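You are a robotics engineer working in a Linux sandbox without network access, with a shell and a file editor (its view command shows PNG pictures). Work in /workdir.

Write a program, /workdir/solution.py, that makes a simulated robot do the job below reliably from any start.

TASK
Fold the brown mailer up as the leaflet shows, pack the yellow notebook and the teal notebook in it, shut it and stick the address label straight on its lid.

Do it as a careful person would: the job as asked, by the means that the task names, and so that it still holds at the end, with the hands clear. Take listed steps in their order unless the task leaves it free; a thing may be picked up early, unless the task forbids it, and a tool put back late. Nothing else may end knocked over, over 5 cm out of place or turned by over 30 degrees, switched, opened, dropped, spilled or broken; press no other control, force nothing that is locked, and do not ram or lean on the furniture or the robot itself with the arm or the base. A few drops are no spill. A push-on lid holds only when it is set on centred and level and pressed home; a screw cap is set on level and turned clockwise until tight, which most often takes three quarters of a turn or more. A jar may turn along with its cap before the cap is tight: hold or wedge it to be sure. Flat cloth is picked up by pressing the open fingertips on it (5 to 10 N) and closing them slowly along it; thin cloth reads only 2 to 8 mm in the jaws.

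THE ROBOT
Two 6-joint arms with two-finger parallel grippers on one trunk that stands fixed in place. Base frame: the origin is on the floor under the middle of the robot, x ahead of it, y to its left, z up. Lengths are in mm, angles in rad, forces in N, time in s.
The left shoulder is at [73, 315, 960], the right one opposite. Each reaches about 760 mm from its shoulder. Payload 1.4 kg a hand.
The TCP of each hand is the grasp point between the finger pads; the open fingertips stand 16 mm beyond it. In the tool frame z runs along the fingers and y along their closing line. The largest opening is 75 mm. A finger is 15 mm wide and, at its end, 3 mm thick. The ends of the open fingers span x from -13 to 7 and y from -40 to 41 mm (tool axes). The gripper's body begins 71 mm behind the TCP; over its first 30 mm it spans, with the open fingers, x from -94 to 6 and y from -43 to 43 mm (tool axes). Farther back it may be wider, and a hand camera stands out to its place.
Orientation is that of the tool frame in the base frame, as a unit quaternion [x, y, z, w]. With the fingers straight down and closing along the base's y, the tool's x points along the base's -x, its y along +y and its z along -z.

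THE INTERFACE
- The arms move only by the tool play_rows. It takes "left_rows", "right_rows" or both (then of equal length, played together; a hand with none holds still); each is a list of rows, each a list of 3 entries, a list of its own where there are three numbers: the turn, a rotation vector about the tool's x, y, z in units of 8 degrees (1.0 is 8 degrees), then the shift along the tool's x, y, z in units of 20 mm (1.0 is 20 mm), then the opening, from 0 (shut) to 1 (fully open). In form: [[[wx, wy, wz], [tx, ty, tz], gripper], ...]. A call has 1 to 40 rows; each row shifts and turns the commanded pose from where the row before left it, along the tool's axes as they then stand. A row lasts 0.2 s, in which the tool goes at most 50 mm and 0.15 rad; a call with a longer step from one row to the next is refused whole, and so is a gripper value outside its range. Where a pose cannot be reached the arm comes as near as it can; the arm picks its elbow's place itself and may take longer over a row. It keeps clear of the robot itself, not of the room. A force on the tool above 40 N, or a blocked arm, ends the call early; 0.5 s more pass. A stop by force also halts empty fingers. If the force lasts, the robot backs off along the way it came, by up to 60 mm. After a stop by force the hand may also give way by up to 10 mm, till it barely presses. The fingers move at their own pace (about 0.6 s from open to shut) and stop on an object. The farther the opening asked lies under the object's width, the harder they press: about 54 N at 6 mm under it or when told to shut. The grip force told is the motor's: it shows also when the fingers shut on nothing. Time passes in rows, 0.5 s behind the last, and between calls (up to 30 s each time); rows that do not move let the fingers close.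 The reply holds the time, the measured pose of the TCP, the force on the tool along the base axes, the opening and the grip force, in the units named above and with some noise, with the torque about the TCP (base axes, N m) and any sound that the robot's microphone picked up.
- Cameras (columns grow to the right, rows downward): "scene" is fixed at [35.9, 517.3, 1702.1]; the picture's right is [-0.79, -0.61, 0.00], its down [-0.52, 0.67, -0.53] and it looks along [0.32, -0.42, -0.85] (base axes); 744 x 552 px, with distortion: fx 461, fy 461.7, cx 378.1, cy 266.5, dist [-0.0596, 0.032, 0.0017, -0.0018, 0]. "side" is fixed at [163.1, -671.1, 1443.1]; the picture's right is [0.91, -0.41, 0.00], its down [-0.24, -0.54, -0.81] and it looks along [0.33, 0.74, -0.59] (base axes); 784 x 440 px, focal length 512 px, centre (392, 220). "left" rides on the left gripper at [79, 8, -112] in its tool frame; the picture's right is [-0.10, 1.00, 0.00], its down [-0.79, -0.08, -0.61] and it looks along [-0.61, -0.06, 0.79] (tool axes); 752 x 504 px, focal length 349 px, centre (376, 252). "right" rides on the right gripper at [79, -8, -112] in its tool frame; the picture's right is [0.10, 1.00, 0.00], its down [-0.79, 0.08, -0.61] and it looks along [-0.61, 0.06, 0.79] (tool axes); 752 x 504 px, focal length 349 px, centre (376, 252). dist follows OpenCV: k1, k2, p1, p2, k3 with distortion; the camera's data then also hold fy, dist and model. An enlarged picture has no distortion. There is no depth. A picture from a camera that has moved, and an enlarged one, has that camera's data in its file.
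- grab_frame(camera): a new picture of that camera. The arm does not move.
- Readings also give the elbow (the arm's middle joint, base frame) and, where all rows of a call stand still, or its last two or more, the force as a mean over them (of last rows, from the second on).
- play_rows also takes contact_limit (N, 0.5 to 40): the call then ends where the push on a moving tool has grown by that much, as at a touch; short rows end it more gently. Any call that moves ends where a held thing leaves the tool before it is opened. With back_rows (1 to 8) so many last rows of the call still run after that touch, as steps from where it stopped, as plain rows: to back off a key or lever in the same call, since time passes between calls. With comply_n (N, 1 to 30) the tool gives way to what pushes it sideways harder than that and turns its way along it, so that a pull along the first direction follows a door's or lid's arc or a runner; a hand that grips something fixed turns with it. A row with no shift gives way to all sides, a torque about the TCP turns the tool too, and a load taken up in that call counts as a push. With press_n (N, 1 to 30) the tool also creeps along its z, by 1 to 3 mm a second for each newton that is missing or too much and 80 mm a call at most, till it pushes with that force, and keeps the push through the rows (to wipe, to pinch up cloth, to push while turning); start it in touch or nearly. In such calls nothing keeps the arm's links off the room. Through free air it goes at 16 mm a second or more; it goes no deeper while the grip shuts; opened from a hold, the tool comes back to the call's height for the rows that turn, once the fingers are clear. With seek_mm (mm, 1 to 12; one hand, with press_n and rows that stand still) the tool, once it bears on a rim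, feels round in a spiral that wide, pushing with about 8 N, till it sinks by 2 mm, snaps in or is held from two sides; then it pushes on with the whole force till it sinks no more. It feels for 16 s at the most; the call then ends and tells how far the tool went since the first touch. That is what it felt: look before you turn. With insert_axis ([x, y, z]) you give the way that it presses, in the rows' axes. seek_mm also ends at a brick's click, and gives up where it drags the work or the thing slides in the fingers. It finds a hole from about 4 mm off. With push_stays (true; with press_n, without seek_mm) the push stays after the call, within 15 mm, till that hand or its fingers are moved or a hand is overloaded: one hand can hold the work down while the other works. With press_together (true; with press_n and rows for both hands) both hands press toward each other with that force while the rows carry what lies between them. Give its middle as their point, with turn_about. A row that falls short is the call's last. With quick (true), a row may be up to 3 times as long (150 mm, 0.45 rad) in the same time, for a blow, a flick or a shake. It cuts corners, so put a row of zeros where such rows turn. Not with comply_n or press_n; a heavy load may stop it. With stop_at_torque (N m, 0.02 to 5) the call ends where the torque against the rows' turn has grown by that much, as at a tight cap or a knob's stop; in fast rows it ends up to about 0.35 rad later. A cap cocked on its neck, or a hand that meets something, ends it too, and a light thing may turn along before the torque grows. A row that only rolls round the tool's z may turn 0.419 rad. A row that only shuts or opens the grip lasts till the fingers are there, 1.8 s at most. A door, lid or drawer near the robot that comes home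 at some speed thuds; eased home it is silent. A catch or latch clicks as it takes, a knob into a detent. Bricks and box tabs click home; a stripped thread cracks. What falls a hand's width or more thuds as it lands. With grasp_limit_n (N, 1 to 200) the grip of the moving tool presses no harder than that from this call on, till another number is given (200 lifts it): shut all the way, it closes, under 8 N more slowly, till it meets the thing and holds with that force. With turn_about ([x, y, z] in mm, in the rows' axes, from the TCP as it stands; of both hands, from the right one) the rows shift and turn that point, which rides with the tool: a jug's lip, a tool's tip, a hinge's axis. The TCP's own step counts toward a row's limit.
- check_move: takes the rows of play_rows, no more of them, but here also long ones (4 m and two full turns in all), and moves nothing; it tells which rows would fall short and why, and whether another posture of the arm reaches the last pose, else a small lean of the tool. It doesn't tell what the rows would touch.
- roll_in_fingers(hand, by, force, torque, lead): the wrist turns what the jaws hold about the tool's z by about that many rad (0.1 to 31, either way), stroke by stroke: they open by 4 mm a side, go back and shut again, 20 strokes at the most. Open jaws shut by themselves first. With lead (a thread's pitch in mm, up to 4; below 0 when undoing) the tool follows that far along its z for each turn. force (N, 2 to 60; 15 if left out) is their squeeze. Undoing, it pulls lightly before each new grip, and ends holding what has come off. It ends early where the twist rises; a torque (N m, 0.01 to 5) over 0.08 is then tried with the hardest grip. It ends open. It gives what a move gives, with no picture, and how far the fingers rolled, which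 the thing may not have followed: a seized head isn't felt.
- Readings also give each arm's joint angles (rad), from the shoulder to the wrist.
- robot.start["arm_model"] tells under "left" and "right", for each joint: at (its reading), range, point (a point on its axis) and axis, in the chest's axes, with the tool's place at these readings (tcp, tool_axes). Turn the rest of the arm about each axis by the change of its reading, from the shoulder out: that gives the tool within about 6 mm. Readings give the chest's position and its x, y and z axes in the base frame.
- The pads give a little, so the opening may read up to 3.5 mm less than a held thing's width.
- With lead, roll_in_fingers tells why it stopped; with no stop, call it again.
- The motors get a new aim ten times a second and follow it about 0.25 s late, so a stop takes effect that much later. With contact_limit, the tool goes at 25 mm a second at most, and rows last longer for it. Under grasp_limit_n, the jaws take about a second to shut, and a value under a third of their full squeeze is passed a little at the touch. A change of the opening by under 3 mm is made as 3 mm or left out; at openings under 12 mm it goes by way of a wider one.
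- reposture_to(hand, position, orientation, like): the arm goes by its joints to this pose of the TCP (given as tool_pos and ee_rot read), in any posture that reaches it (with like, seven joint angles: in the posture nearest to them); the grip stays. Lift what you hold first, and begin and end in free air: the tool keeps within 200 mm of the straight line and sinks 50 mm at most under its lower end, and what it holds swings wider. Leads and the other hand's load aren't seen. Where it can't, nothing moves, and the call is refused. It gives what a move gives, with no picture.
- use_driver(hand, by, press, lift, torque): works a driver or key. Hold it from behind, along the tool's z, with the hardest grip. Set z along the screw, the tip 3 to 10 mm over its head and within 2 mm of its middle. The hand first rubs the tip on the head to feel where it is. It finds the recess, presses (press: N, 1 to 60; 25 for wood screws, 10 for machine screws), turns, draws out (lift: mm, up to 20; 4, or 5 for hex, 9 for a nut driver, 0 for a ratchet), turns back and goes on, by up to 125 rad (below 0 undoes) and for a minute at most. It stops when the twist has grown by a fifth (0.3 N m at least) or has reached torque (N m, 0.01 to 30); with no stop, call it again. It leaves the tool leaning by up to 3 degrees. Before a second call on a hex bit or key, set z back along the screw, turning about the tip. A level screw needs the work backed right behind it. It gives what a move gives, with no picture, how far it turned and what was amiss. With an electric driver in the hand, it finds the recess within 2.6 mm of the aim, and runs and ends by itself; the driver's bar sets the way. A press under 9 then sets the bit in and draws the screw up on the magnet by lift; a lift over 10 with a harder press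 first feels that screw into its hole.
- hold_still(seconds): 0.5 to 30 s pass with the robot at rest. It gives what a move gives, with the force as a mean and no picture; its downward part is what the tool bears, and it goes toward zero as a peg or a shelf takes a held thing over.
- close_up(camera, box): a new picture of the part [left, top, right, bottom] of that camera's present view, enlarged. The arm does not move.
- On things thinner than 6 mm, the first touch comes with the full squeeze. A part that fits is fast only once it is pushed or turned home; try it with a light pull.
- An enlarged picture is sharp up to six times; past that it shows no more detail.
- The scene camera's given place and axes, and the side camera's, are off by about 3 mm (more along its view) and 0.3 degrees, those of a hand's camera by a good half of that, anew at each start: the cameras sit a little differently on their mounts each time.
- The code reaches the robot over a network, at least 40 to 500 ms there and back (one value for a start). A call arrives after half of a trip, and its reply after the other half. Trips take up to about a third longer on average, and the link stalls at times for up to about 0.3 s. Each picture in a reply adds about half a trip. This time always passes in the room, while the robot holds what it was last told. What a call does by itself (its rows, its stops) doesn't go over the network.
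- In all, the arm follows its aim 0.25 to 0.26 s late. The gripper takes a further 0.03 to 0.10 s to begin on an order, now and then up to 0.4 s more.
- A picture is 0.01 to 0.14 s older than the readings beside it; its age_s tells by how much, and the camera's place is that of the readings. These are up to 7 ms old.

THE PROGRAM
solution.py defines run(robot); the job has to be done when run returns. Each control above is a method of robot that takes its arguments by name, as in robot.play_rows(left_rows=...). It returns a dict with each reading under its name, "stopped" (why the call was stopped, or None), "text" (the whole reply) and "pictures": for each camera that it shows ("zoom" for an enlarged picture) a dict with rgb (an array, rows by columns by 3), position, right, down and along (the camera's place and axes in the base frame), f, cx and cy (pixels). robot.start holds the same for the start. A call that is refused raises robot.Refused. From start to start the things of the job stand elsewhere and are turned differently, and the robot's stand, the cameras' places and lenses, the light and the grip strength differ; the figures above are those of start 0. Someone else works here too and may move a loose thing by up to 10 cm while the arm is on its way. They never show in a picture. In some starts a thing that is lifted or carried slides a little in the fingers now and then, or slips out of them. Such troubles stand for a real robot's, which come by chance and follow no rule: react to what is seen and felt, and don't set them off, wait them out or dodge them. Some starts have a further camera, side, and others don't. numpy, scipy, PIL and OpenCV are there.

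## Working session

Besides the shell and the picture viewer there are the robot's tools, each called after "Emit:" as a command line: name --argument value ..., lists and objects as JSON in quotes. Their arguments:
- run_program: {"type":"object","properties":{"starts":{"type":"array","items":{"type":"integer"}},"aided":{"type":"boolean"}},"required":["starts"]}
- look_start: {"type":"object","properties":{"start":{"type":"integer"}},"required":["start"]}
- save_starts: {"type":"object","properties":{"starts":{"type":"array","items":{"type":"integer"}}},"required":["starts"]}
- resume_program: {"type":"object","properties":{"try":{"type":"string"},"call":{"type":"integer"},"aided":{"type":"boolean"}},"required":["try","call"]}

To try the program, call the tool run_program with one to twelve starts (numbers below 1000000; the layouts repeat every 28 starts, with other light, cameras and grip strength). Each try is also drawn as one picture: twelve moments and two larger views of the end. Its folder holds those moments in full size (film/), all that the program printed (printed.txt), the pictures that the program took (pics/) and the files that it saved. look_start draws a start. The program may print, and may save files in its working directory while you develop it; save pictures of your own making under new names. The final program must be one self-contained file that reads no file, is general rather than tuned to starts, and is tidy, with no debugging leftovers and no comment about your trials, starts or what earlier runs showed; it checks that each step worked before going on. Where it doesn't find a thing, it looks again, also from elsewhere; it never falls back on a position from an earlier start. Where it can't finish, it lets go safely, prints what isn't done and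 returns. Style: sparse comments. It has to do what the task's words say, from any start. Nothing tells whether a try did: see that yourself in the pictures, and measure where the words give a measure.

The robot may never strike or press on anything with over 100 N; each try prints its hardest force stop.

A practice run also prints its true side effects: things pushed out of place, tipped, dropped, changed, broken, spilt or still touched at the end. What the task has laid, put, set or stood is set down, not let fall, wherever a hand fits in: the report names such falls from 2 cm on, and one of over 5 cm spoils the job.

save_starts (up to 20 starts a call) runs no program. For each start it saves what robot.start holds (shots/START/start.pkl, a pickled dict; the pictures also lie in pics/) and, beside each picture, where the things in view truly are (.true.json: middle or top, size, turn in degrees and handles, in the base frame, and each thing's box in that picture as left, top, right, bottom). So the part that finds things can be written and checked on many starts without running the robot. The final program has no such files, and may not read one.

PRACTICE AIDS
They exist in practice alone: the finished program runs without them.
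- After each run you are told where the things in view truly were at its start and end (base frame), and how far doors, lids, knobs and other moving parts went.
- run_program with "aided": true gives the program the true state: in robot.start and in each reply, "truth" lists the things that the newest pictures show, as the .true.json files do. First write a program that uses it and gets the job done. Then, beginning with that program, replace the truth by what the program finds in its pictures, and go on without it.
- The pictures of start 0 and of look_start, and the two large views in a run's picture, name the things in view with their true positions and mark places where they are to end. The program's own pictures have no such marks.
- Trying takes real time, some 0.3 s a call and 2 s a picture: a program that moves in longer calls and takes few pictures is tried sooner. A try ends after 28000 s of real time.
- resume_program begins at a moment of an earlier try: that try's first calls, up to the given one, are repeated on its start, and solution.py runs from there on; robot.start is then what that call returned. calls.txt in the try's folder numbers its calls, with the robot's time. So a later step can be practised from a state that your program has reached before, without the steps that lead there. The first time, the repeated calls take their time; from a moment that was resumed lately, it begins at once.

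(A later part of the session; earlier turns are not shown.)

```bash
cd /workdir && cat track.py
```

```text
NAMES = list(PANELS)
CORNER = np.array([-215.0, -125.0])


def _chart():
    """The number of the panel at each half millimetre of the flat blank."""
    chart = np.full((840, 860), 255, np.uint8)
    for i, (*_, outline) in enumerate(PANELS.values()):
        cv2.fillPoly(chart, [np.int32((outline[:, :2] - CORNER) * 32 - 8)], i, shift=4)
    return chart


CHART = _chart()


def charted(P, chart=CHART):
    ij = np.clip((P[..., :2] - CORNER) * 2, 0, [859, 839]).astype(int)
    return chart[ij[..., 1], ij[..., 0]]


def _rims(step=5.0):
    """Points on the cut edges and creases: panel, place, outward direction, and whether it is a crease."""
    rows = []
    for i, (parent, point, axis, outline) in enumerate(PANELS.values()):
        for a, b in zip(outline, np.roll(outline, -1, 0)):
            n, out = max(1, round(np.linalg.norm(b - a) / step)), np.cross(unit(b - a), Z)
            for p in a + (b - a) * (np.arange(n)[:, None] + 0.5) / n:
                if charted(p + out) == 255 and not (abs(p[0]) > 198 and abs(abs(p[1]) - 33) < 14):
                    rows.append([i, *p, *out, 0])
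                elif parent and np.linalg.norm(np.cross(p - point, axis)) < 0.1:
                    rows += [[i, *p, *out, s] for s in (1, -1)]
    rows = np.array(rows)
    return rows[:, 0].astype(int), rows[:, 1:4], rows[:, 4:7], rows[:, 7]


def _lineage():
    """Which panels each crease carries."""
    carries = np.eye(len(NAMES), dtype=bool)
    for i, (parent, *_) in enumerate(PANELS.values()):
        if parent:
            carries[:, i] |= carries[:, NAMES.index(parent)]
    return carries


RIM_PANEL, RIM, RIM_OUT, RIM_CREASE = _rims()
CARRIES = _lineage()
# Per point: its panel, place and direction across; in the picture its place and a millimetre across and along; half the width of its line.
Edges = collections.namedtuple('Edges', 'panel Q across uv step run half')


def stacked(B, angles):
    return np.array(list(panel_poses(B, angles).values()))


def dot(a, b):
    return np.einsum('...i,...i->...', a, b)


def first_hit(poses, eye, P):
    """How far before each point the ray from the eye meets card (mm); -inf if it meets none."""
    R = poses[:, :3, :3]
    start, ways = np.einsum('kji,kj->ki', R, eye - poses[:, :3, 3])[:, None], (P - eye) @ R
    t = -start[..., 2] / np.where(np.abs(ways[..., 2]) < 1e-6, 1e-6, ways[..., 2])
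    met = (charted(start + t[..., None] * ways) == np.arange(len(R))[:, None]) & (t > 0)
    return (1 - np.where(met, t, np.inf).min(0)) * np.linalg.norm(P - eye, axis=1)


def shown_edges(view, T, poses, panels):
    """The card's edges in a view. A cut face shows as a dark line; elsewhere the card's colour ends."""
    keep = panels[RIM_PANEL]
    panel, crease, eye = RIM_PANEL[keep], RIM_CREASE[keep], T[:3, 3]
    R = poses[panel, :3, :3]
    P = np.einsum('nij,nj->ni', R, RIM[keep]) + poses[panel, :3, 3]
    out, normal = np.einsum('nij,nj->ni', R, RIM_OUT[keep]), R[:, :, 2]
    along = np.cross(normal, out)
    across = np.cross(along, P - eye)
    slant = np.linalg.norm(across, axis=1) / np.linalg.norm(P - eye, axis=1)
    across *= (np.where(crease != 0, crease, np.where(dot(across, out) < 0, -1, 1)) / np.linalg.norm(across, axis=1))[:, None]
    half = 1.5 * np.where(crease != 0, 1, np.abs(dot(normal, across)))
    facing = (crease == 0) & (dot(eye - P, out) > 0)
    lined = facing & (half * view.f[0] / np.linalg.norm(P - eye, axis=1) > 1.2)
    Q = P + np.where(facing, 0, half)[:, None] * across
    near = P + np.where(crease != 0, 1.5 * across.T, 1.5 * normal.T * np.sign(dot(eye - P, normal))).T
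    probes = np.vstack([near, near - 3 * across, P + (half[:, None] + 2.5) * across])
    own, inside, beyond = first_hit(poses, eye, probes).reshape(3, -1)
    uv = view.project(Q, T)
    seen = (own < 2) & (beyond < 2) & (slant > 0.35) & (lined | (inside > -np.inf) & (beyond == -np.inf))
    seen &= view.inside(uv, 4) & view.clear(uv) & ((Q - eye) @ T[:3, 2] > 60)
    step, run = (view.project(Q + way, T) - uv for way in (across, along))
    return Edges(*(column[seen] for column in (panel, Q, across, uv, step, run, lined * half)))


def contrasts(view, edges, reach):
    """Where each edge point shows best nearby (mm across), and with what contrast."""
    scale = np.linalg.norm(edges.step, axis=1)[:, None, None]
    t = np.linspace(-reach, reach, 2 * int(min(reach * 2, 14)) + 1)
    line, way = edges.uv[:, None] + t[:, None] * edges.step[:, None], edges.step[:, None] / scale
    half = way * np.maximum(1.1, scale * max(0.8, t[1] - t[0]))
    before = sample(view.warm, line - half)
    fall, level = (before - sample(view.warm, line + half)) * (before < 150), np.abs(before) + 25
    grey, wide, lined = view.brightness(), way * (scale * edges.half[:, None, None] + 0.7), edges.half[:, None] > 0
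    darkest = lambda uv: np.min([sample(grey, uv + k * edges.run[:, None]) for k in (-2.4, 0, 2.4)], 0)
    sides = np.minimum(darkest(line - wide), darkest(line + wide))
    fall, level = np.where(lined, sides - darkest(line), fall) * view.clear(line), np.where(lined, sides + 15, level)
    k, i = np.arange(len(line)), np.argmax(fall * (1 - 0.5 * (t / reach) ** 2), 1).clip(1, len(t) - 2)
    a, b, c = fall[k, i - 1], fall[k, i], fall[k, i + 1]
    return t[i] + np.clip((a - c) / np.minimum(a - 2 * b + c, -1e-6) / 2, -1, 1) * (t[1] - t[0]), b / level[k, i]


def rates(poses, panel, Q, across):
    """How edge points move across with the mailer's x, y and turn and with each crease (per mm or degree)."""
    points = np.array([apply(T, 0 * Z if p[1] is None else p[1]) for T, p in zip(poses, PANELS.values())])
    axes = np.array([T[:3, :3] @ (Z if p[2] is None else p[2]) for T, p in zip(poses, PANELS.values())])
    turns = dot(np.cross(axes, Q[:, None] - points), across[:, None]) * CARRIES[:, panel].T
    return np.c_[across[:, :2], np.radians(turns)]


def system(view, poses, edges):
    """The rates of edge points with the state and with the camera's turn and shift, and their noise."""
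    camera = -np.c_[np.cross(edges.Q - view.T[:3, 3], edges.across), edges.across]
    return rates(poses, *edges[:3]), camera, np.hypot(0.6, 0.5 / np.linalg.norm(edges.step, axis=1))


class Tracker:
    """Fits the mailer's place and creases to the edges in some views. The state is x, y, yaw and the creases, in mm and degrees."""
    WOBBLE = np.array([0.003] * 3 + [0.8] * 3)

    def __init__(self, views, state, sigma, covered=()):
        self.views, self.mean, self.sigma, self.state = views, state.copy(), sigma, state.copy()
        self.nudges, self.spread = np.zeros((len(views), 6)), np.diag(sigma ** 2)
        self.panels = np.array([name not in covered for name in NAMES])

    @staticmethod
    def pack(B, angles):
        return np.r_[B[:2, 3], np.degrees(yaw_of(B)), [angles[name] for name in NAMES[1:]]]

    @staticmethod
    def unpack(state):
        return flat_pose(*state[:2], np.radians(state[2])), dict(zip(NAMES[1:], state[3:]))

    def edges(self, state, panels=True):
        poses = stacked(*self.unpack(state))
        for k, view in enumerate(self.views):
            T = pose(rot(self.nudges[k, :3]) @ view.T[:3, :3], view.T[:3, 3] + self.nudges[k, 3:])
            found = shown_edges(view, T, poses, self.panels & panels)
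            if len(found[0]):
                yield k, view, poses, found

    def foresee(self, view):
        """How many edge points a further view would show, and the variances of the state with it."""
        poses = stacked(*self.unpack(self.state))
        *parts, noise = system(view, poses, shown_edges(view, view.T, poses, self.panels))
        J, n = np.hstack(parts) / (3 * noise[:, None]), len(self.state)
        H = J.T @ J + np.diag(np.r_[np.zeros(n), self.WOBBLE ** -2.0])
        H[:n, :n] += np.linalg.inv(self.spread)
        return len(noise), np.diag(np.linalg.inv(H))[:n]

    def fit(self, reaches, panels=True):
        """Leaves the covariance of the state, and per panel the edge points looked for and found."""
        n = len(self.state)
        prior = np.r_[self.sigma, np.tile(self.WOBBLE, len(self.views))] ** -2.0
        for reach in reaches:
            rows, misses, noises = [np.zeros((0, len(prior)))], [[]], [[]]
            self.sought, self.found = np.zeros((2, len(NAMES)))
            for k, view, poses, edges in self.edges(self.state, panels):
                miss, share = contrasts(view, edges, reach)
                J, ok = np.zeros((len(miss), len(prior))), share > 0.13
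                J[:, :n], J[:, n + 6 * k:n + 6 * k + 6], noise = system(view, poses, edges)
                rows, misses, noises = rows + [J[ok]], misses + [miss[ok]], noises + [noise[ok]]
                self.sought += np.bincount(edges.panel, minlength=len(NAMES))
                self.found += np.bincount(edges.panel[ok & (np.abs(miss) < 1.8 * noise)], minlength=len(NAMES))
            J, miss, noise = np.vstack(rows), np.concatenate(misses), np.concatenate(noises)
            off, change = np.r_[self.state - self.mean, self.nudges.ravel()], np.zeros(len(prior))
            for width in (0.7 * reach, 0.5 * reach, 0.35 * reach, 0.35 * reach):
                weight = 0.25 / noise ** 2 / (1 + ((miss - J @ change) / np.maximum(width, 1.5 * noise)) ** 2) ** 2
                H = J.T @ (J * weight[:, None]) + np.diag(prior)
                change = np.linalg.solve(H, J.T @ (weight * miss) - prior * off)
            self.state += change[:n]
            self.nudges += change[n:].reshape(-1, 6)
        self.spread = np.linalg.inv(H)[:n, :n]

    def agreement(self, state, panels):
        """Edge points found less those missed, plus the card-coloured area that the state explains."""
        total, poses = 0.0, stacked(*self.unpack(state))
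        for _, view, _, edges in self.edges(state, panels):
            total += (np.clip(contrasts(view, edges, 2.0)[1] / 0.3, 0, 1) - 0.45).sum()
        for view in self.views:
            seen = view.shows('card')[::4, ::4]
            mask = np.zeros(seen.shape, np.uint8)
            for T, (*_, outline) in zip(poses, PANELS.values()):
                cv2.fillPoly(mask, [np.int32(np.clip(view.project(apply(T, outline)), -3000, 3000) * 4)], 1, shift=4)
            total += (mask * seen).sum() * (4 * np.linalg.norm(poses[0, :3, 3] - view.T[:3, 3]) / view.f[0]) ** 2 / 80
        return total

    def search(self, ranges):
        """Fits the panels that have stayed, then tries each loose crease over its range."""
        loose = [i for i, name in enumerate(NAMES) if name in ranges]
        self.fit((16, 10, 6, 4, 3), ~CARRIES[loose].any(0))
        for i in loose:
            later = [j for j in loose if j > i]
            panels = CARRIES[i] & ~CARRIES[later].any(0)
            length = max(np.linalg.norm(np.cross(RIM[panels[RIM_PANEL]] - PANELS[NAMES[i]][1], PANELS[NAMES[i]][2]), axis=1))
            tries = np.tile(self.state, (int(np.radians(np.ptp(ranges[NAMES[i]])) * length / 3.5) + 2, 1))
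            tries[:, i + 2] = np.linspace(*ranges[NAMES[i]], len(tries))
            self.state = max(tries, key=lambda s: self.agreement(s, panels) - 0.5 * ((s[i + 2] - self.mean[i + 2]) / self.sigma[i + 2]) ** 2)
            self.fit((4,), ~CARRIES[later].any(0))
        self.fit((6, 4, 3, 2.5, 2.5))
        return self.found.sum() / (self.sought.sum() + 20)


def plane(z, x=(-100, 1100), y=(-700, 700), mm=4.0):
    xs, ys = np.meshgrid(np.arange(*x, mm), np.arange(*y, mm))
    return np.stack([xs, ys, np.full(xs.shape, z)], -1)


def flat_pose(x, y, yaw):
    return pose(rot(Z * yaw), [x, y, TABLE + 1.5])


def yaw_of(T):
    return np.arctan2(T[1, 0], T[0, 0])


def patch(colour, sign, xs, ys, zs):
    """Marks: points above the table at which a colour is to show (sign 1) or not to show (-1)."""
    points = [(x, y, z - 1.5) for x in np.atleast_1d(xs) for y in np.atleast_1d(ys) for z in np.atleast_1d(zs)]
    return [(colour, sign, np.array(points, float))]


SLOTS = {'teal': np.array([0, -28, 53.5]), 'yellow': np.array([0, 28, 53.5])}


def book_marks(colour, y=0.0, edge=4):
    xs, zs, ends = np.linspace(edge - 73, 73 - edge, 13), (44, 60, 76, 92), np.array([-73 - edge, 73 + edge])
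    above = patch(colour, -1, xs, y, 104 + edge) + patch(colour, -1, xs, [y - 14, y + 14], 124)
    return patch(colour, 1, xs, y, zs) + patch(colour, -1, ends, y, zs) + above


def label_marks(edge=3.0, z=75, ground='bright'):
    xs, ys, both = np.linspace(-26, 26, 14), np.linspace(-5, 38, 12), np.array([-1, 1])
    rim = patch(ground, 1, (30 - edge) * both, ys, z) + patch(ground, 1, xs, 42.5 - edge, z)
    return rim + patch(ground, -1, (30 + edge) * both, ys, z) + patch(ground, -1, xs, 42.5 + edge, z)


def overhang_marks(edge):
    xs, ys, both = np.linspace(-26, 26, 14), np.linspace(-39, -23, 6), np.array([-1, 1])
    return [mark for s in (1, -1) for mark in patch('bright', s, xs, s * edge - 42.5, 75) + patch('bright', s, (30 - s * edge) * both, ys, 75)]


FEEDER_MARKS = (label_marks(4) + patch('bright', 1, [-26, 26], np.linspace(-38, -10, 8), 75) + patch('bright', 1, np.linspace(-20, 20, 6), np.linspace(-12, 30, 6), 75)
                + patch('bright', -1, [-48, 48], np.linspace(0, 88, 8), 75) + patch('bright', -1, np.linspace(-40, 40, 6), [65, 85], 75))


def mailer_marks(angles):
    poses = stacked(np.eye(4), angles)
    inner = plane(0, (-200, 204), (-108, 276), 12).reshape(-1, 3)
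    inner = inner[charted(inner) < 255]
    rim = np.flatnonzero(RIM_CREASE == 0)[::2]
    moved = lambda panel, P: np.einsum('nij,nj->ni', poses[panel, :3, :3], P) + poses[panel, :3, 3]
    return [('card', 1, moved(charted(inner), inner)), ('card', -1, moved(RIM_PANEL[rim], RIM[rim] + 10 * RIM_OUT[rim]))]


def likeness(views, marks, T):
    """How well marks at a pose match: 1 for each view in which all do."""
    total = 0.0
    for view in views:
        cover = 4 * np.sign(apply(inv(T), view.T[:3, 3])[1]) * Y  # a notebook shows the side that faces the camera
        total += sum(sign * sample(view.shows(colour), view.project(apply(T, P + cover * (colour in SLOTS)))).sum() for colour, sign, P in marks)
    return total / sum(len(P) for *_, P in marks)


def polish(views, marks, T, steps=(4, 2, 1), lift=0.0):
    """Climbs to the best likeness by turning and shifting in the marks' plane, and out of it with lift."""
    best, moves = likeness(views, marks, T), np.diag([0.02, 1, 1, lift])
    for step in steps:
        for _ in range(8):
            tries = [T @ pose(rot(Z * d[0]), d[1:]) for d in step * np.r_[moves, -moves]]
            score, k = max((likeness(views, marks, tried), k) for k, tried in enumerate(tries))
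            if score <= best:
                break
            best, T = score, tries[k]
    return best, T


def locate(views, marks, yaws, around=(450, 0), span=(240, 620), wrong=()):
    """The best pose on the table within the arms' reach for marks, with its likeness; yaws are in degrees. Wrong places are left out."""
    n, layers = int(max(np.hypot(*P[:, :2].T).max() for *_, P in marks) / 4) + 2, {}
    box = [(c - s - 4 * n, c + s + 4 * n + 1) for c, s in zip(around, np.broadcast_to(span, 2))]
    for colour, sign, P in marks:
        for level in np.unique(P[:, 2] // 16):
            layers.setdefault((colour, level), []).extend((*p, sign) for p in P[P[:, 2] // 16 == level])
    maps = []
    for (colour, _), rows in layers.items():
        rows = np.array(rows)
        grid = plane(TABLE + 1.5 + rows[:, 2].mean(), *box)
        seen = sum(sample(view.shows(colour), view.project(grid)) for view in views)
        maps.append((rows, cv2.blur(seen, (2, 2), anchor=(0, 0))))
    best, grid = (-np.inf, None), grid[n:-n, n:-n, :2]
    ruled_out = sum(1e6 * (np.linalg.norm(grid - place, axis=-1) < 50) for place in wrong)
    for yaw in np.radians(yaws):
        score = -ruled_out
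        for rows, seen in maps:
            shape, ij = np.zeros((2 * n + 1, 2 * n + 1), np.float32), ((rows[:, :3] @ rot(Z * yaw).T)[:, :2] / 4 + n).astype(int)
            np.add.at(shape, (ij[:, 1], ij[:, 0]), rows[:, 3])
            score = score + cv2.matchTemplate(seen, shape, cv2.TM_CCORR)
        i, j = np.unravel_index(score.argmax(), score.shape)
        if score[i, j] > best[0]:
            best = (score[i, j], flat_pose(*grid[i, j], yaw))
    return polish(views, marks, best[1])


def table_edge(views):
    """The x at which the table begins, from the views that don't show its front."""
    grid, votes = plane(TABLE, (150, 420), (-320, 320), 3), 0
    for view in views:
        seen = sample(view.shows('bright'), view.project(grid))
        steps = np.minimum(seen[:, 3:], -seen[:, :-3]).clip(0).sum(0)
        votes = votes + steps * np.where(view.T[0, 3] > grid[0, 3:, 0] - 30, 1, 0.2)
    return grid[0, np.argmax(np.convolve(votes, [1, 2, 1], 'same')), 0] + 4.5
```

```bash
cd /workdir && cat sight.py plan.py
```

```text
def across(view, P, along, out, T=None):
    """Picture positions of edge points, with the edges' normals there that point to the side of out."""
    uv = view.project(P, T)
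    t = view.project(P + along, T) - uv
    n = np.c_[t[:, 1], -t[:, 0]] / np.maximum(np.linalg.norm(t, axis=1, keepdims=True), 1e-6)
    return uv, n * np.where(((view.project(P + out, T) - uv) * n).sum(1, keepdims=True) < 0, -1, 1)


def match_outline(view, B, T, reach):
    """The flat blank's outline in a view: model points, where they show, and the normals."""
    out = FLAT_OUT @ B[:3, :3].T
    uv, n = across(view, apply(B, FLAT), np.cross(Z, out), out, T)
    shift, ok = find_edges(view, view.warm, uv, n, reach, 5 if view.f[0] < 600 else 3)
    ok &= view.inside(uv, 3)
    return FLAT[ok], (uv + shift[:, None] * n)[ok], n[ok]


def align(view, B, reaches):
    """Matches the outline while the camera is let go where the picture says."""
    T = view.T
    for reach in reaches:
        P, seen, n = match = match_outline(view, B, T, reach)
        if len(P) < 30:
            return None
        miss = lambda d: ((view.project(apply(B, P), nudge(T, d)) - seen) * n).sum(1)
        d, _ = solve(miss, np.zeros(6), [1e-4] * 3 + [0.05] * 3, (np.zeros(6), [0.03] * 3 + [6] * 3), max(reach / 2, 1))
        good = (np.abs(miss(d)) < 1.2).sum()
        T = nudge(T, d)
    return match if good > max(60, 0.7 * len(P)) else None


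class Eyes:
    """Takes pictures with true camera poses, and learns those poses from the flat blank."""

    def __init__(self, rig):
        self.rig, self.robot = rig, rig.robot
        self.whole = {c: View(p) for c, p in rig.robot.start['pictures'].items()}
        self.offsets = {c: np.eye(4) for c in self.whole if c not in HANDS}

    def shoot(self, camera, around=None, size=260.0):
        """A new view; of a fixed camera enlarged about a point, if one is given."""
        whole = self.whole[camera]
        if around is not None and camera not in HANDS:
            T = self.offsets[camera] @ whole.T
            half = np.minimum(max(size * whole.f[0] / np.linalg.norm(around - T[:3, 3]), 60) * np.array([1, 0.8]), [whole.w / 2, whole.h / 2])
            uv = np.clip(whole.project(around, T), half, [whole.w, whole.h] - half)
            box = [int(v) for v in np.r_[uv - half, uv + half]]
            view = View(self.robot.close_up(camera=camera, box=box)['pictures']['zoom'], whole.gain)
        else:
            view = View(self.robot.grab_frame(camera=camera)['pictures'][camera])
        return self.mount(view, camera)

    def preview(self, camera, q=None):
        """A view without its picture: where the camera would be and what the robot would hide."""
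        return self.mount(copy.copy(self.whole[camera]), camera, q)

    def mount(self, view, camera, q=None):
        rig = self.rig
        view.camera, view.told = camera, view.T
        if camera in HANDS:
            view.q = rig[camera].loaded() if q is None else q + rig[camera].sag(q)
        self.place(view)
        own = [] if camera not in HANDS else rig.body(camera, q, rig[camera].width / 75 if q is None else 0)
        view.hide(own[:9] + own[20:] + [part for h in HANDS if h != camera for part in rig.body(h, opening=rig[h].width / 75)])
        return view

    def place(self, view):
        view.T = self.rig[view.camera].camera(view.q) if view.camera in HANDS else self.offsets[view.camera] @ view.told

    def look_pose(self, hand, target, direction, distance, turn):
        """The tool pose from which the free part of the hand's picture shows the target."""
        R = aim(direction, [np.cos(turn), np.sin(turn), 0]) @ rot(Y * 0.33)
        return pose(R, target - unit(direction) * distance - R @ self.rig[hand].mount[:3, 3])

    def outlooks(self, hand, target, count, distances, slant=0.9):
        """Free poses, with their joint angles, from which the hand's camera shows a target."""
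        rig, arm, found = self.rig, self.rig[hand], []
        around = rig.around(hand)
        for _ in range(60 * count):
            way = np.r_[RANDOM.uniform(-slant, slant, 2), -1]
            T = self.look_pose(hand, target + RANDOM.uniform(-30, 30, 3) * [1, 1, 0], way, RANDOM.uniform(*distances), RANDOM.uniform(0, 2 * np.pi))
            in_reach = T[0, 3] < 570 and abs(T[1, 3]) < 470 and arm.slack(T) > 0.15
            if in_reach and rig.room(hand, arm.joints_for(T), 0, around) >= 25:
                found.append((arm.joints_for(T), T))
                if len(found) == count:
                    break
        return found

    def peek(self, hands, target, worth, views=(), distances=(220, 380)):
        """Takes a picture from where it is worth the most, and not from the direction of the views; worth judges a preview."""
        rig, options = self.rig, []
        for h in hands:
            for q, T in [(None, None)] + self.outlooks(h, target, 50 // len(hands), distances, 1.2):
                view = self.preview(h, q)
                known = max([0.8] + [unit(view.T[:3, 3] - target) @ unit(v.T[:3, 3] - target) for v in views])
                options.append((worth(view) - 8 * known - (0 if q is None else 0.15 + 0.05 * np.abs(q - rig[h].q).sum()), h, T))
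        for _, hand, T in sorted(options, key=lambda option: -option[0]):
            if T is None:
                break
            with contextlib.suppress(Stuck):
                rig.travel(hand, T, 0, rest=3)
                break
        return self.shoot(hand)

    def regard(self, hand, T, marks, views=(), normal=Z, square=0.85):
        """A picture of marks at a pose; square is the cosine to their normal that is enough."""
        P = apply(T, np.vstack([P for *_, P in marks]))

        def worth(view):
            way = view.T[:3, 3] - P.mean(0)
            return view.share(P) * (6 - 5 * max(square - abs(unit(way) @ T[:3, :3] @ normal), 0) - np.linalg.norm(way) / 300)

        return self.peek([hand], P.mean(0), worth, views, (190, 380))

    def scan(self, hand, views=()):
        """A picture of the hand's half of the table."""
        P = plane(TABLE + 60, (280, 660), (-180, 181), 45).reshape(-1, 3) + 320 * self.rig[hand].s * Y
        return self.peek([hand], P.mean(0), lambda view: 6 * view.share(P), views, (340, 480))

    def tour(self, hand, target, count):
        """Poses that show the target from postures as different as can be."""
        found, chosen = self.outlooks(hand, target, 70, (270, 400)), [(self.rig[hand].q, None)]
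        for _ in range(min(count, len(found))):
            chosen.append(max(found, key=lambda f: min(np.linalg.norm((f[0] - c[0]) * [2, 2, 2, 1, 1, 0.7]) for c in chosen)))
        order, left = chosen[:1], chosen[1:]
        while left:
            order.append(left.pop(int(np.argmin([np.abs(c[0] - order[-1][0]).sum() for c in left]))))
        return [T for _, T in order[1:]]

    def fit_arm(self, hand, B, matches):
        arm = self.rig[hand]
        miss = lambda e: np.concatenate([((v.project(apply(B, P), arm.camera(v.q, e)) - seen) * n).sum(1) for v, (P, seen, n) in matches])
        for scale in (30, 6, 2):
            arm.errors, _ = solve(miss, arm.errors, arm.SIGMA * 1e-3, (np.zeros(18), arm.SIGMA), scale)

    def fit_all(self, B, matches):
        """Both arms' errors, the fixed cameras and the blank's pose together."""
        rig, cameras = self.rig, list(self.offsets)

        def unpack(x):
            moves = {c: nudge(self.whole[c].T, x[39 + 6 * i:45 + 6 * i]) @ inv(self.whole[c].T) for i, c in enumerate(cameras)}
            return flat_pose(*x[36:39]), dict(zip(HANDS, (x[:18], x[18:36]))), moves

        def miss(x):
            B, errors, moves = unpack(x)
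            at = lambda v: rig[v.camera].camera(v.q, errors[v.camera]) if v.camera in HANDS else moves[v.camera] @ v.told
            return np.concatenate([((v.project(apply(B, P), at(v)) - seen) * n).sum(1) for v, (P, seen, n) in matches])

        sigma = np.r_[Arm.SIGMA, Arm.SIGMA, 100, 100, 1, ([0.006] * 3 + [3, 3, 6]) * len(cameras)]
        mean = np.r_[np.zeros(36), B[:2, 3], yaw_of(B), np.zeros(6 * len(cameras))]
        x = np.r_[rig['left'].errors, rig['right'].errors, mean[36:]]
        for scale in (12, 3):
            x, _ = solve(miss, x, sigma * 1e-3, (mean, sigma), scale)
        B, errors, self.offsets = unpack(x)
        for h in HANDS:
            rig[h].errors, rig[h].goal = errors[h], None
        return B

    def find_blank(self):
        """The flat blank's rough pose, and the views that showed it."""
        self.rig.clear()
        views = [self.shoot(c) for c in self.whole]
        for k in range(4):
            for T in self.tour(HANDS[k % 2], np.array([440, 0, TABLE]), min(k, 1)):
                self.rig.travel(HANDS[k % 2], T, 0, rest=3)
                views.append(self.shoot(HANDS[k % 2]))
                self.rig.park(HANDS[k % 2])
            score, B = locate(views, mailer_marks({}), np.arange(0, 360, 4), (450, 50), (250, 400))
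            print('blank', score, B[:2, 3])  #DEV
            if score > 0.9:
                return B
        raise Stuck('the flat mailer is not in sight')

    def calibrate(self):
        """Returns the blank's pose and the views taken."""
        rig, B = self.rig, self.find_blank()
        middle, views, matches = apply(B, [0, 50, 0]), [], []
        for h in HANDS:
            mine = []
            for T in self.tour(h, middle, 9):
                for c in self.offsets:
                    shown = self.preview(c).share(apply(B, FLAT))
                    if shown > max([0.4] + [v.shown + 0.2 for v in views if v.camera == c]):
                        views.append(self.shoot(c, middle, 310))
                        views[-1].shown = shown
                        matches.append((views[-1], align(views[-1], B, (24, 16, 10, 6, 4, 3))))
                        print('cal', c, round(shown, 2), matches[-1][1] and len(matches[-1][1][0]))  #DEV
                rig.travel(h, T, 0, rest=3)
                views.append(self.shoot(h))
                match = align(views[-1], B, (40, 30, 20, 12, 8, 5, 3, 2)[2 * (len(mine) > 2):])
                if match:
                    mine.append((views[-1], match))
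                    self.fit_arm(h, B, mine)
            print('cal', h, [len(m[1][0]) for m in mine])  #DEV
            if len(mine) < 5:
                raise Stuck(f'the {h} camera does not show the mailer well enough')
            matches += mine
            rig.park(h)
        matches = [m for m in matches if m[1]]
        self.offsets = {c: T for c, T in self.offsets.items() if any(v.camera == c for v, _ in matches)}
        views = [v for v in views if v.camera in (*HANDS, *self.offsets)]
        for _ in range(2):
            B = self.fit_all(B, matches)
            for view in views:
                self.place(view)
            misses = np.array([np.median(np.abs(((v.project(apply(B, P)) - seen) * n).sum(1))) for v, (P, seen, n) in matches if len(P)])
            matches = [(v, match_outline(v, B, v.T, 3)) for v in views]
        print('cal', B[:2, 3], np.degrees(yaw_of(B)), np.round(misses, 2).tolist())  #DEV
        if np.mean(misses > 1.2) > 0.2:
            raise Stuck('the pictures of the mailer do not agree')
        return B, views


def optimise(score, lo, hi, tries, enough):
    """Random search for the best score within bounds."""
    lo, hi = np.array(lo, float), np.array(hi, float)
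    best = (score((lo + hi) / 2), (lo + hi) / 2)
    for k in range(2 * tries):
        if best[0] >= enough:
            break
        if k < tries:
            x = lo + (hi - lo) * RANDOM.random(len(lo))
        else:
            x = np.clip(best[1] + (hi - lo) * RANDOM.normal(size=len(lo)) * 0.15 * (2.1 - k / tries), lo, hi)
        best = max(best, (score(x), x), key=lambda pair: pair[0])
    return best


class Mover(Rig):
    """A rig that knows what stands around it and finds free ways."""

    def __init__(self, robot):
        super().__init__(robot)
        self.things = {'stand': STAND}
        self.floor, self.rim, self.depth = TABLE + 105, 0.0, 640.0  # bounds that hold until the table has been seen
        self.wall = max(445, corners(self.body('left'))[:, 1].max())

    def body(self, hand, q=None, opening=None):
        arm = self[hand]
        q = arm.q if q is None else q
        q = q + arm.sag(q)
        T = arm.true(q)
        load = [(s, T @ P) for s, P in arm.load]
        return hand_solids(arm, T, arm.grip if opening is None else opening, q + arm.errors[:6], True) + load

    def around(self, hand):
        return sum(self.things.values(), []), self.body(other(hand))

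    def room(self, hand, q, opening, around, far=30.0):
        parts, (things, mate) = self.body(hand, q, opening), around
        moving = parts[:17] + parts[20:]
        points = corners(moving)
        far = min(far, self.depth - points[:, 0].max(), self.wall - corners(parts)[:, 1].max(), points[:, 2].min() - self.floor)
        return min(far, gap(moving, things + mate, max(far, 1)), gap(parts[:13] + mate, parts[17:20], max(far, 1)))

    def way_to(self, hand, T, opening, margin=14.0, narrows=0.0):
        """Joint angles along a free way from here to T, or None; it may be as tight as its ends for a stretch of narrows."""
        arm, around = self[hand], self.around(hand)
        ends = [arm.q, arm.joints_for(T)]
        near = [min(margin, self.room(hand, q, opening, around) - 1) for q in ends]
        reach = np.array([450, 400, 300, 200, 180, 100])

        def free(a, b):
            n = int(np.abs(b - a) @ reach / 22) + 1
            for k in sorted(range(1, n + 1), key=lambda k: -(k & -k)):
                q = a + (b - a) * k / n
                need = min([margin] + [m + max(0, np.abs(q - e) @ reach - narrows) / 12 for m, e in zip(near, ends)])
                if self.room(hand, q, opening, around, margin) < need:
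                    return False
            return True

        if free(*ends):
            return ends
        trees = [[[q]] for q in ends]
        for k in range(700):
            mine, theirs = trees[k % 2], trees[1 - k % 2]
            way = mine[RANDOM.integers(len(mine))]
            lift = pose(None, (RANDOM.normal(size=3) * 0.5 + Z) * RANDOM.uniform(20, 150))
            q = arm.ik(lift @ arm.fk(way[-1]))[0] + RANDOM.normal(size=6) * RANDOM.choice([0, 20, 60]) / reach
            q = np.clip(q + (ends[1 - k % 2] - q) * RANDOM.random(6) * (k % 3 == 2), arm.LO + 0.1, arm.HI - 0.1)
            if q[2] < 0.45 or abs(arm.fk(q)[1, 3]) > 500 or not free(way[-1], q):
                continue
            mine.append(way + [q])
            for rest in sorted(theirs, key=lambda w: np.abs(w[-1] - q) @ reach)[:3]:
                if free(q, rest[-1]):
                    way = (mine[-1] + rest[::-1])[::-1 if k % 2 else 1]
                    for i in range(len(way) - 2, 0, -1):
                        if free(way[i - 1], way[i + 1]):
                            del way[i]
                    return way

    def travel(self, hand, T, opening=None, rest=1, pace=1.0):
        arm = self[hand]
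        opening = arm.grip if opening is None else opening
        widest = max(opening, arm.grip)
        way = self.way_to(hand, T, widest) or self.way_to(hand, T, widest, 12, 250) or self.way_to(hand, T, opening, 5, 250)
        if way is None:
            raise Stuck(f'the {hand} hand finds no free way')
        plan = []
        for a, b in zip(way, way[1:]):
            poses = [arm.fk(a + (b - a) * s) for s in np.linspace(0, 1, 9)]
            steps = [inv(A) @ B for A, B in zip(poses, poses[1:])]
            n = int(8 / pace * max(max(np.linalg.norm(D[:3, 3]) / 34, np.linalg.norm(rotvec(D[:3, :3])) / 0.12) for D in steps)) + 1
            plan += [(a + (b - a) * min(k / n, 1), opening, np.zeros(3)) for k in range(1, n + 2)]
        arm.goal = T
        self.drive({hand: plan}, 4 if arm.rests < 2 else max(rest - 1, 1))
        shown = arm.fk(arm.q + arm.DRAG * arm.way)  # after a stop, the command shows only in where the arm comes to rest in free air
        off = np.linalg.norm((shown - arm.cmd)[:3, 3])
        if arm.rests < 3 or off > 6: print('resync', hand, arm.rests, (shown - arm.cmd)[:3, 3])  #DEV
        if off > 16 and arm.rests > 2:
            arm.rests = 0
            raise Stuck(f'the {hand} hand has met something on its way')
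        arm.rests = 1 if off > 10 else arm.rests + 1
        arm.cmd = blend(arm.cmd, shown, 1 / arm.rests)
        if arm.rests < 3:
            self.drive({hand: plan[-1:]}, rest)

    def bodies(self, hand, station=None):
        """The arm as it truly stands at a station (or now), and as it is commanded there."""
        arm = self[hand]
        if station is None:
            return self.body(hand), hand_solids(arm, arm.cmd, arm.grip, whole=True)
        T, opening, push = station
        q = arm.joints_for(T)
        return self.body(hand, q, opening), hand_solids(arm, arm.command(q, push, 0), opening, whole=True)

    def clearance(self, hand, station, mate, card, far=20.0):
        """The least of the room around the hand and its reach to spare (both about in mm)."""
        far = min(far, 100 * self[hand].slack(station[0]))
        if far < 0:
            return far - 30
        if station[2][2] < -3:
            far = min(far, apply(station[0], TIP)[0] - self.rim - 6)
        real, told = self.bodies(hand, station)
        things = [part for name, parts in self.things.items() if name != 'mailer' for part in parts]
        for first, second in ((real[:17] + real[20:], things + mate[0]), (told[:19], mate[1][:19]),
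                              (told[:17], STAND), (told[:13], told[17:20])):
            far = min(far, gap(first, second, max(far, 1)))
        far = min(far, 5 + 2 * gap(real[:17], card, max(far / 2 - 2.5, 1)))
        twist = np.linalg.norm(rotvec(real[8][1][:3, :3].T @ told[8][1][:3, :3]))
        return min(far, lowest(real[8:17]) - TABLE + 5, self.wall - corners(real)[:, 1].max(), 200 * (0.4 - twist))

    def fit(self, hand, make, best, spread):
        """make(*numbers) gives (station, the other arm, card to keep clear of) for moments of a move. Finds numbers near the best that leave room."""
        best, spread, top = np.array(best, float), np.array(spread, float), [-np.inf]

        def score(x):
            cost, room = 3 * np.linalg.norm((x - best) / np.maximum(spread, 1e-9)), 20
            for moment in make(*x):
                room = min(room, self.clearance(hand, *moment, max(room, 1)))
                mark = min(room, 3 * room - 16) - cost
                if mark < top[0]:
                    break
            top[0] = max(top[0], mark)
            return mark

        for tries in (120, 400):
            top[0] = -np.inf
            mark, x = optimise(score, best - spread, best + spread, tries, 17.5)
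            room = min(self.clearance(hand, *moment) for moment in make(*x))
            if not -5 < room <= 5:
                break
        print('fit', hand, x, round(room, 1))  #DEV
        return mark if room > 5 else -np.inf, x

    def choose(self, hand, make, best, spread):
        mark, x = self.fit(hand, make, best, spread)
        if mark == -np.inf:
            raise Stuck(f'there is no room for the {hand} hand')
        return x

    def either(self, make, best, spread, hands=HANDS):
        """Like choose, for a move of one hand alone; make gives (station, card). Parks the other hand and returns the better one too."""
        found = {}
        for h in hands:
            mate = self.bodies(other(h), (self.home(other(h)), 1, 0 * Z))
            found[h] = self.fit(h, lambda *x: [(s, mate, card) for s, card in make(*x)], best, spread)
            if found[h][0] >= 17.5:
                break
        hand = max(found, key=lambda h: found[h][0])
        if found[hand][0] == -np.inf:
            raise Stuck('there is no room for a hand')
        self.park(other(hand))
        return hand, found[hand][1]

    def home(self, hand):
        return pose(aim([0.3, 0, -1], -X), [290, 370 * self[hand].s, 1010])

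    def park(self, hand):
        if np.abs(self[hand].true() - self.home(hand)).max() > 15:
            self.travel(hand, self.home(hand))

    def clear(self):
        for hand in sorted(HANDS, key=lambda h: -self[h].true()[2, 3]):
            self.park(hand)
```

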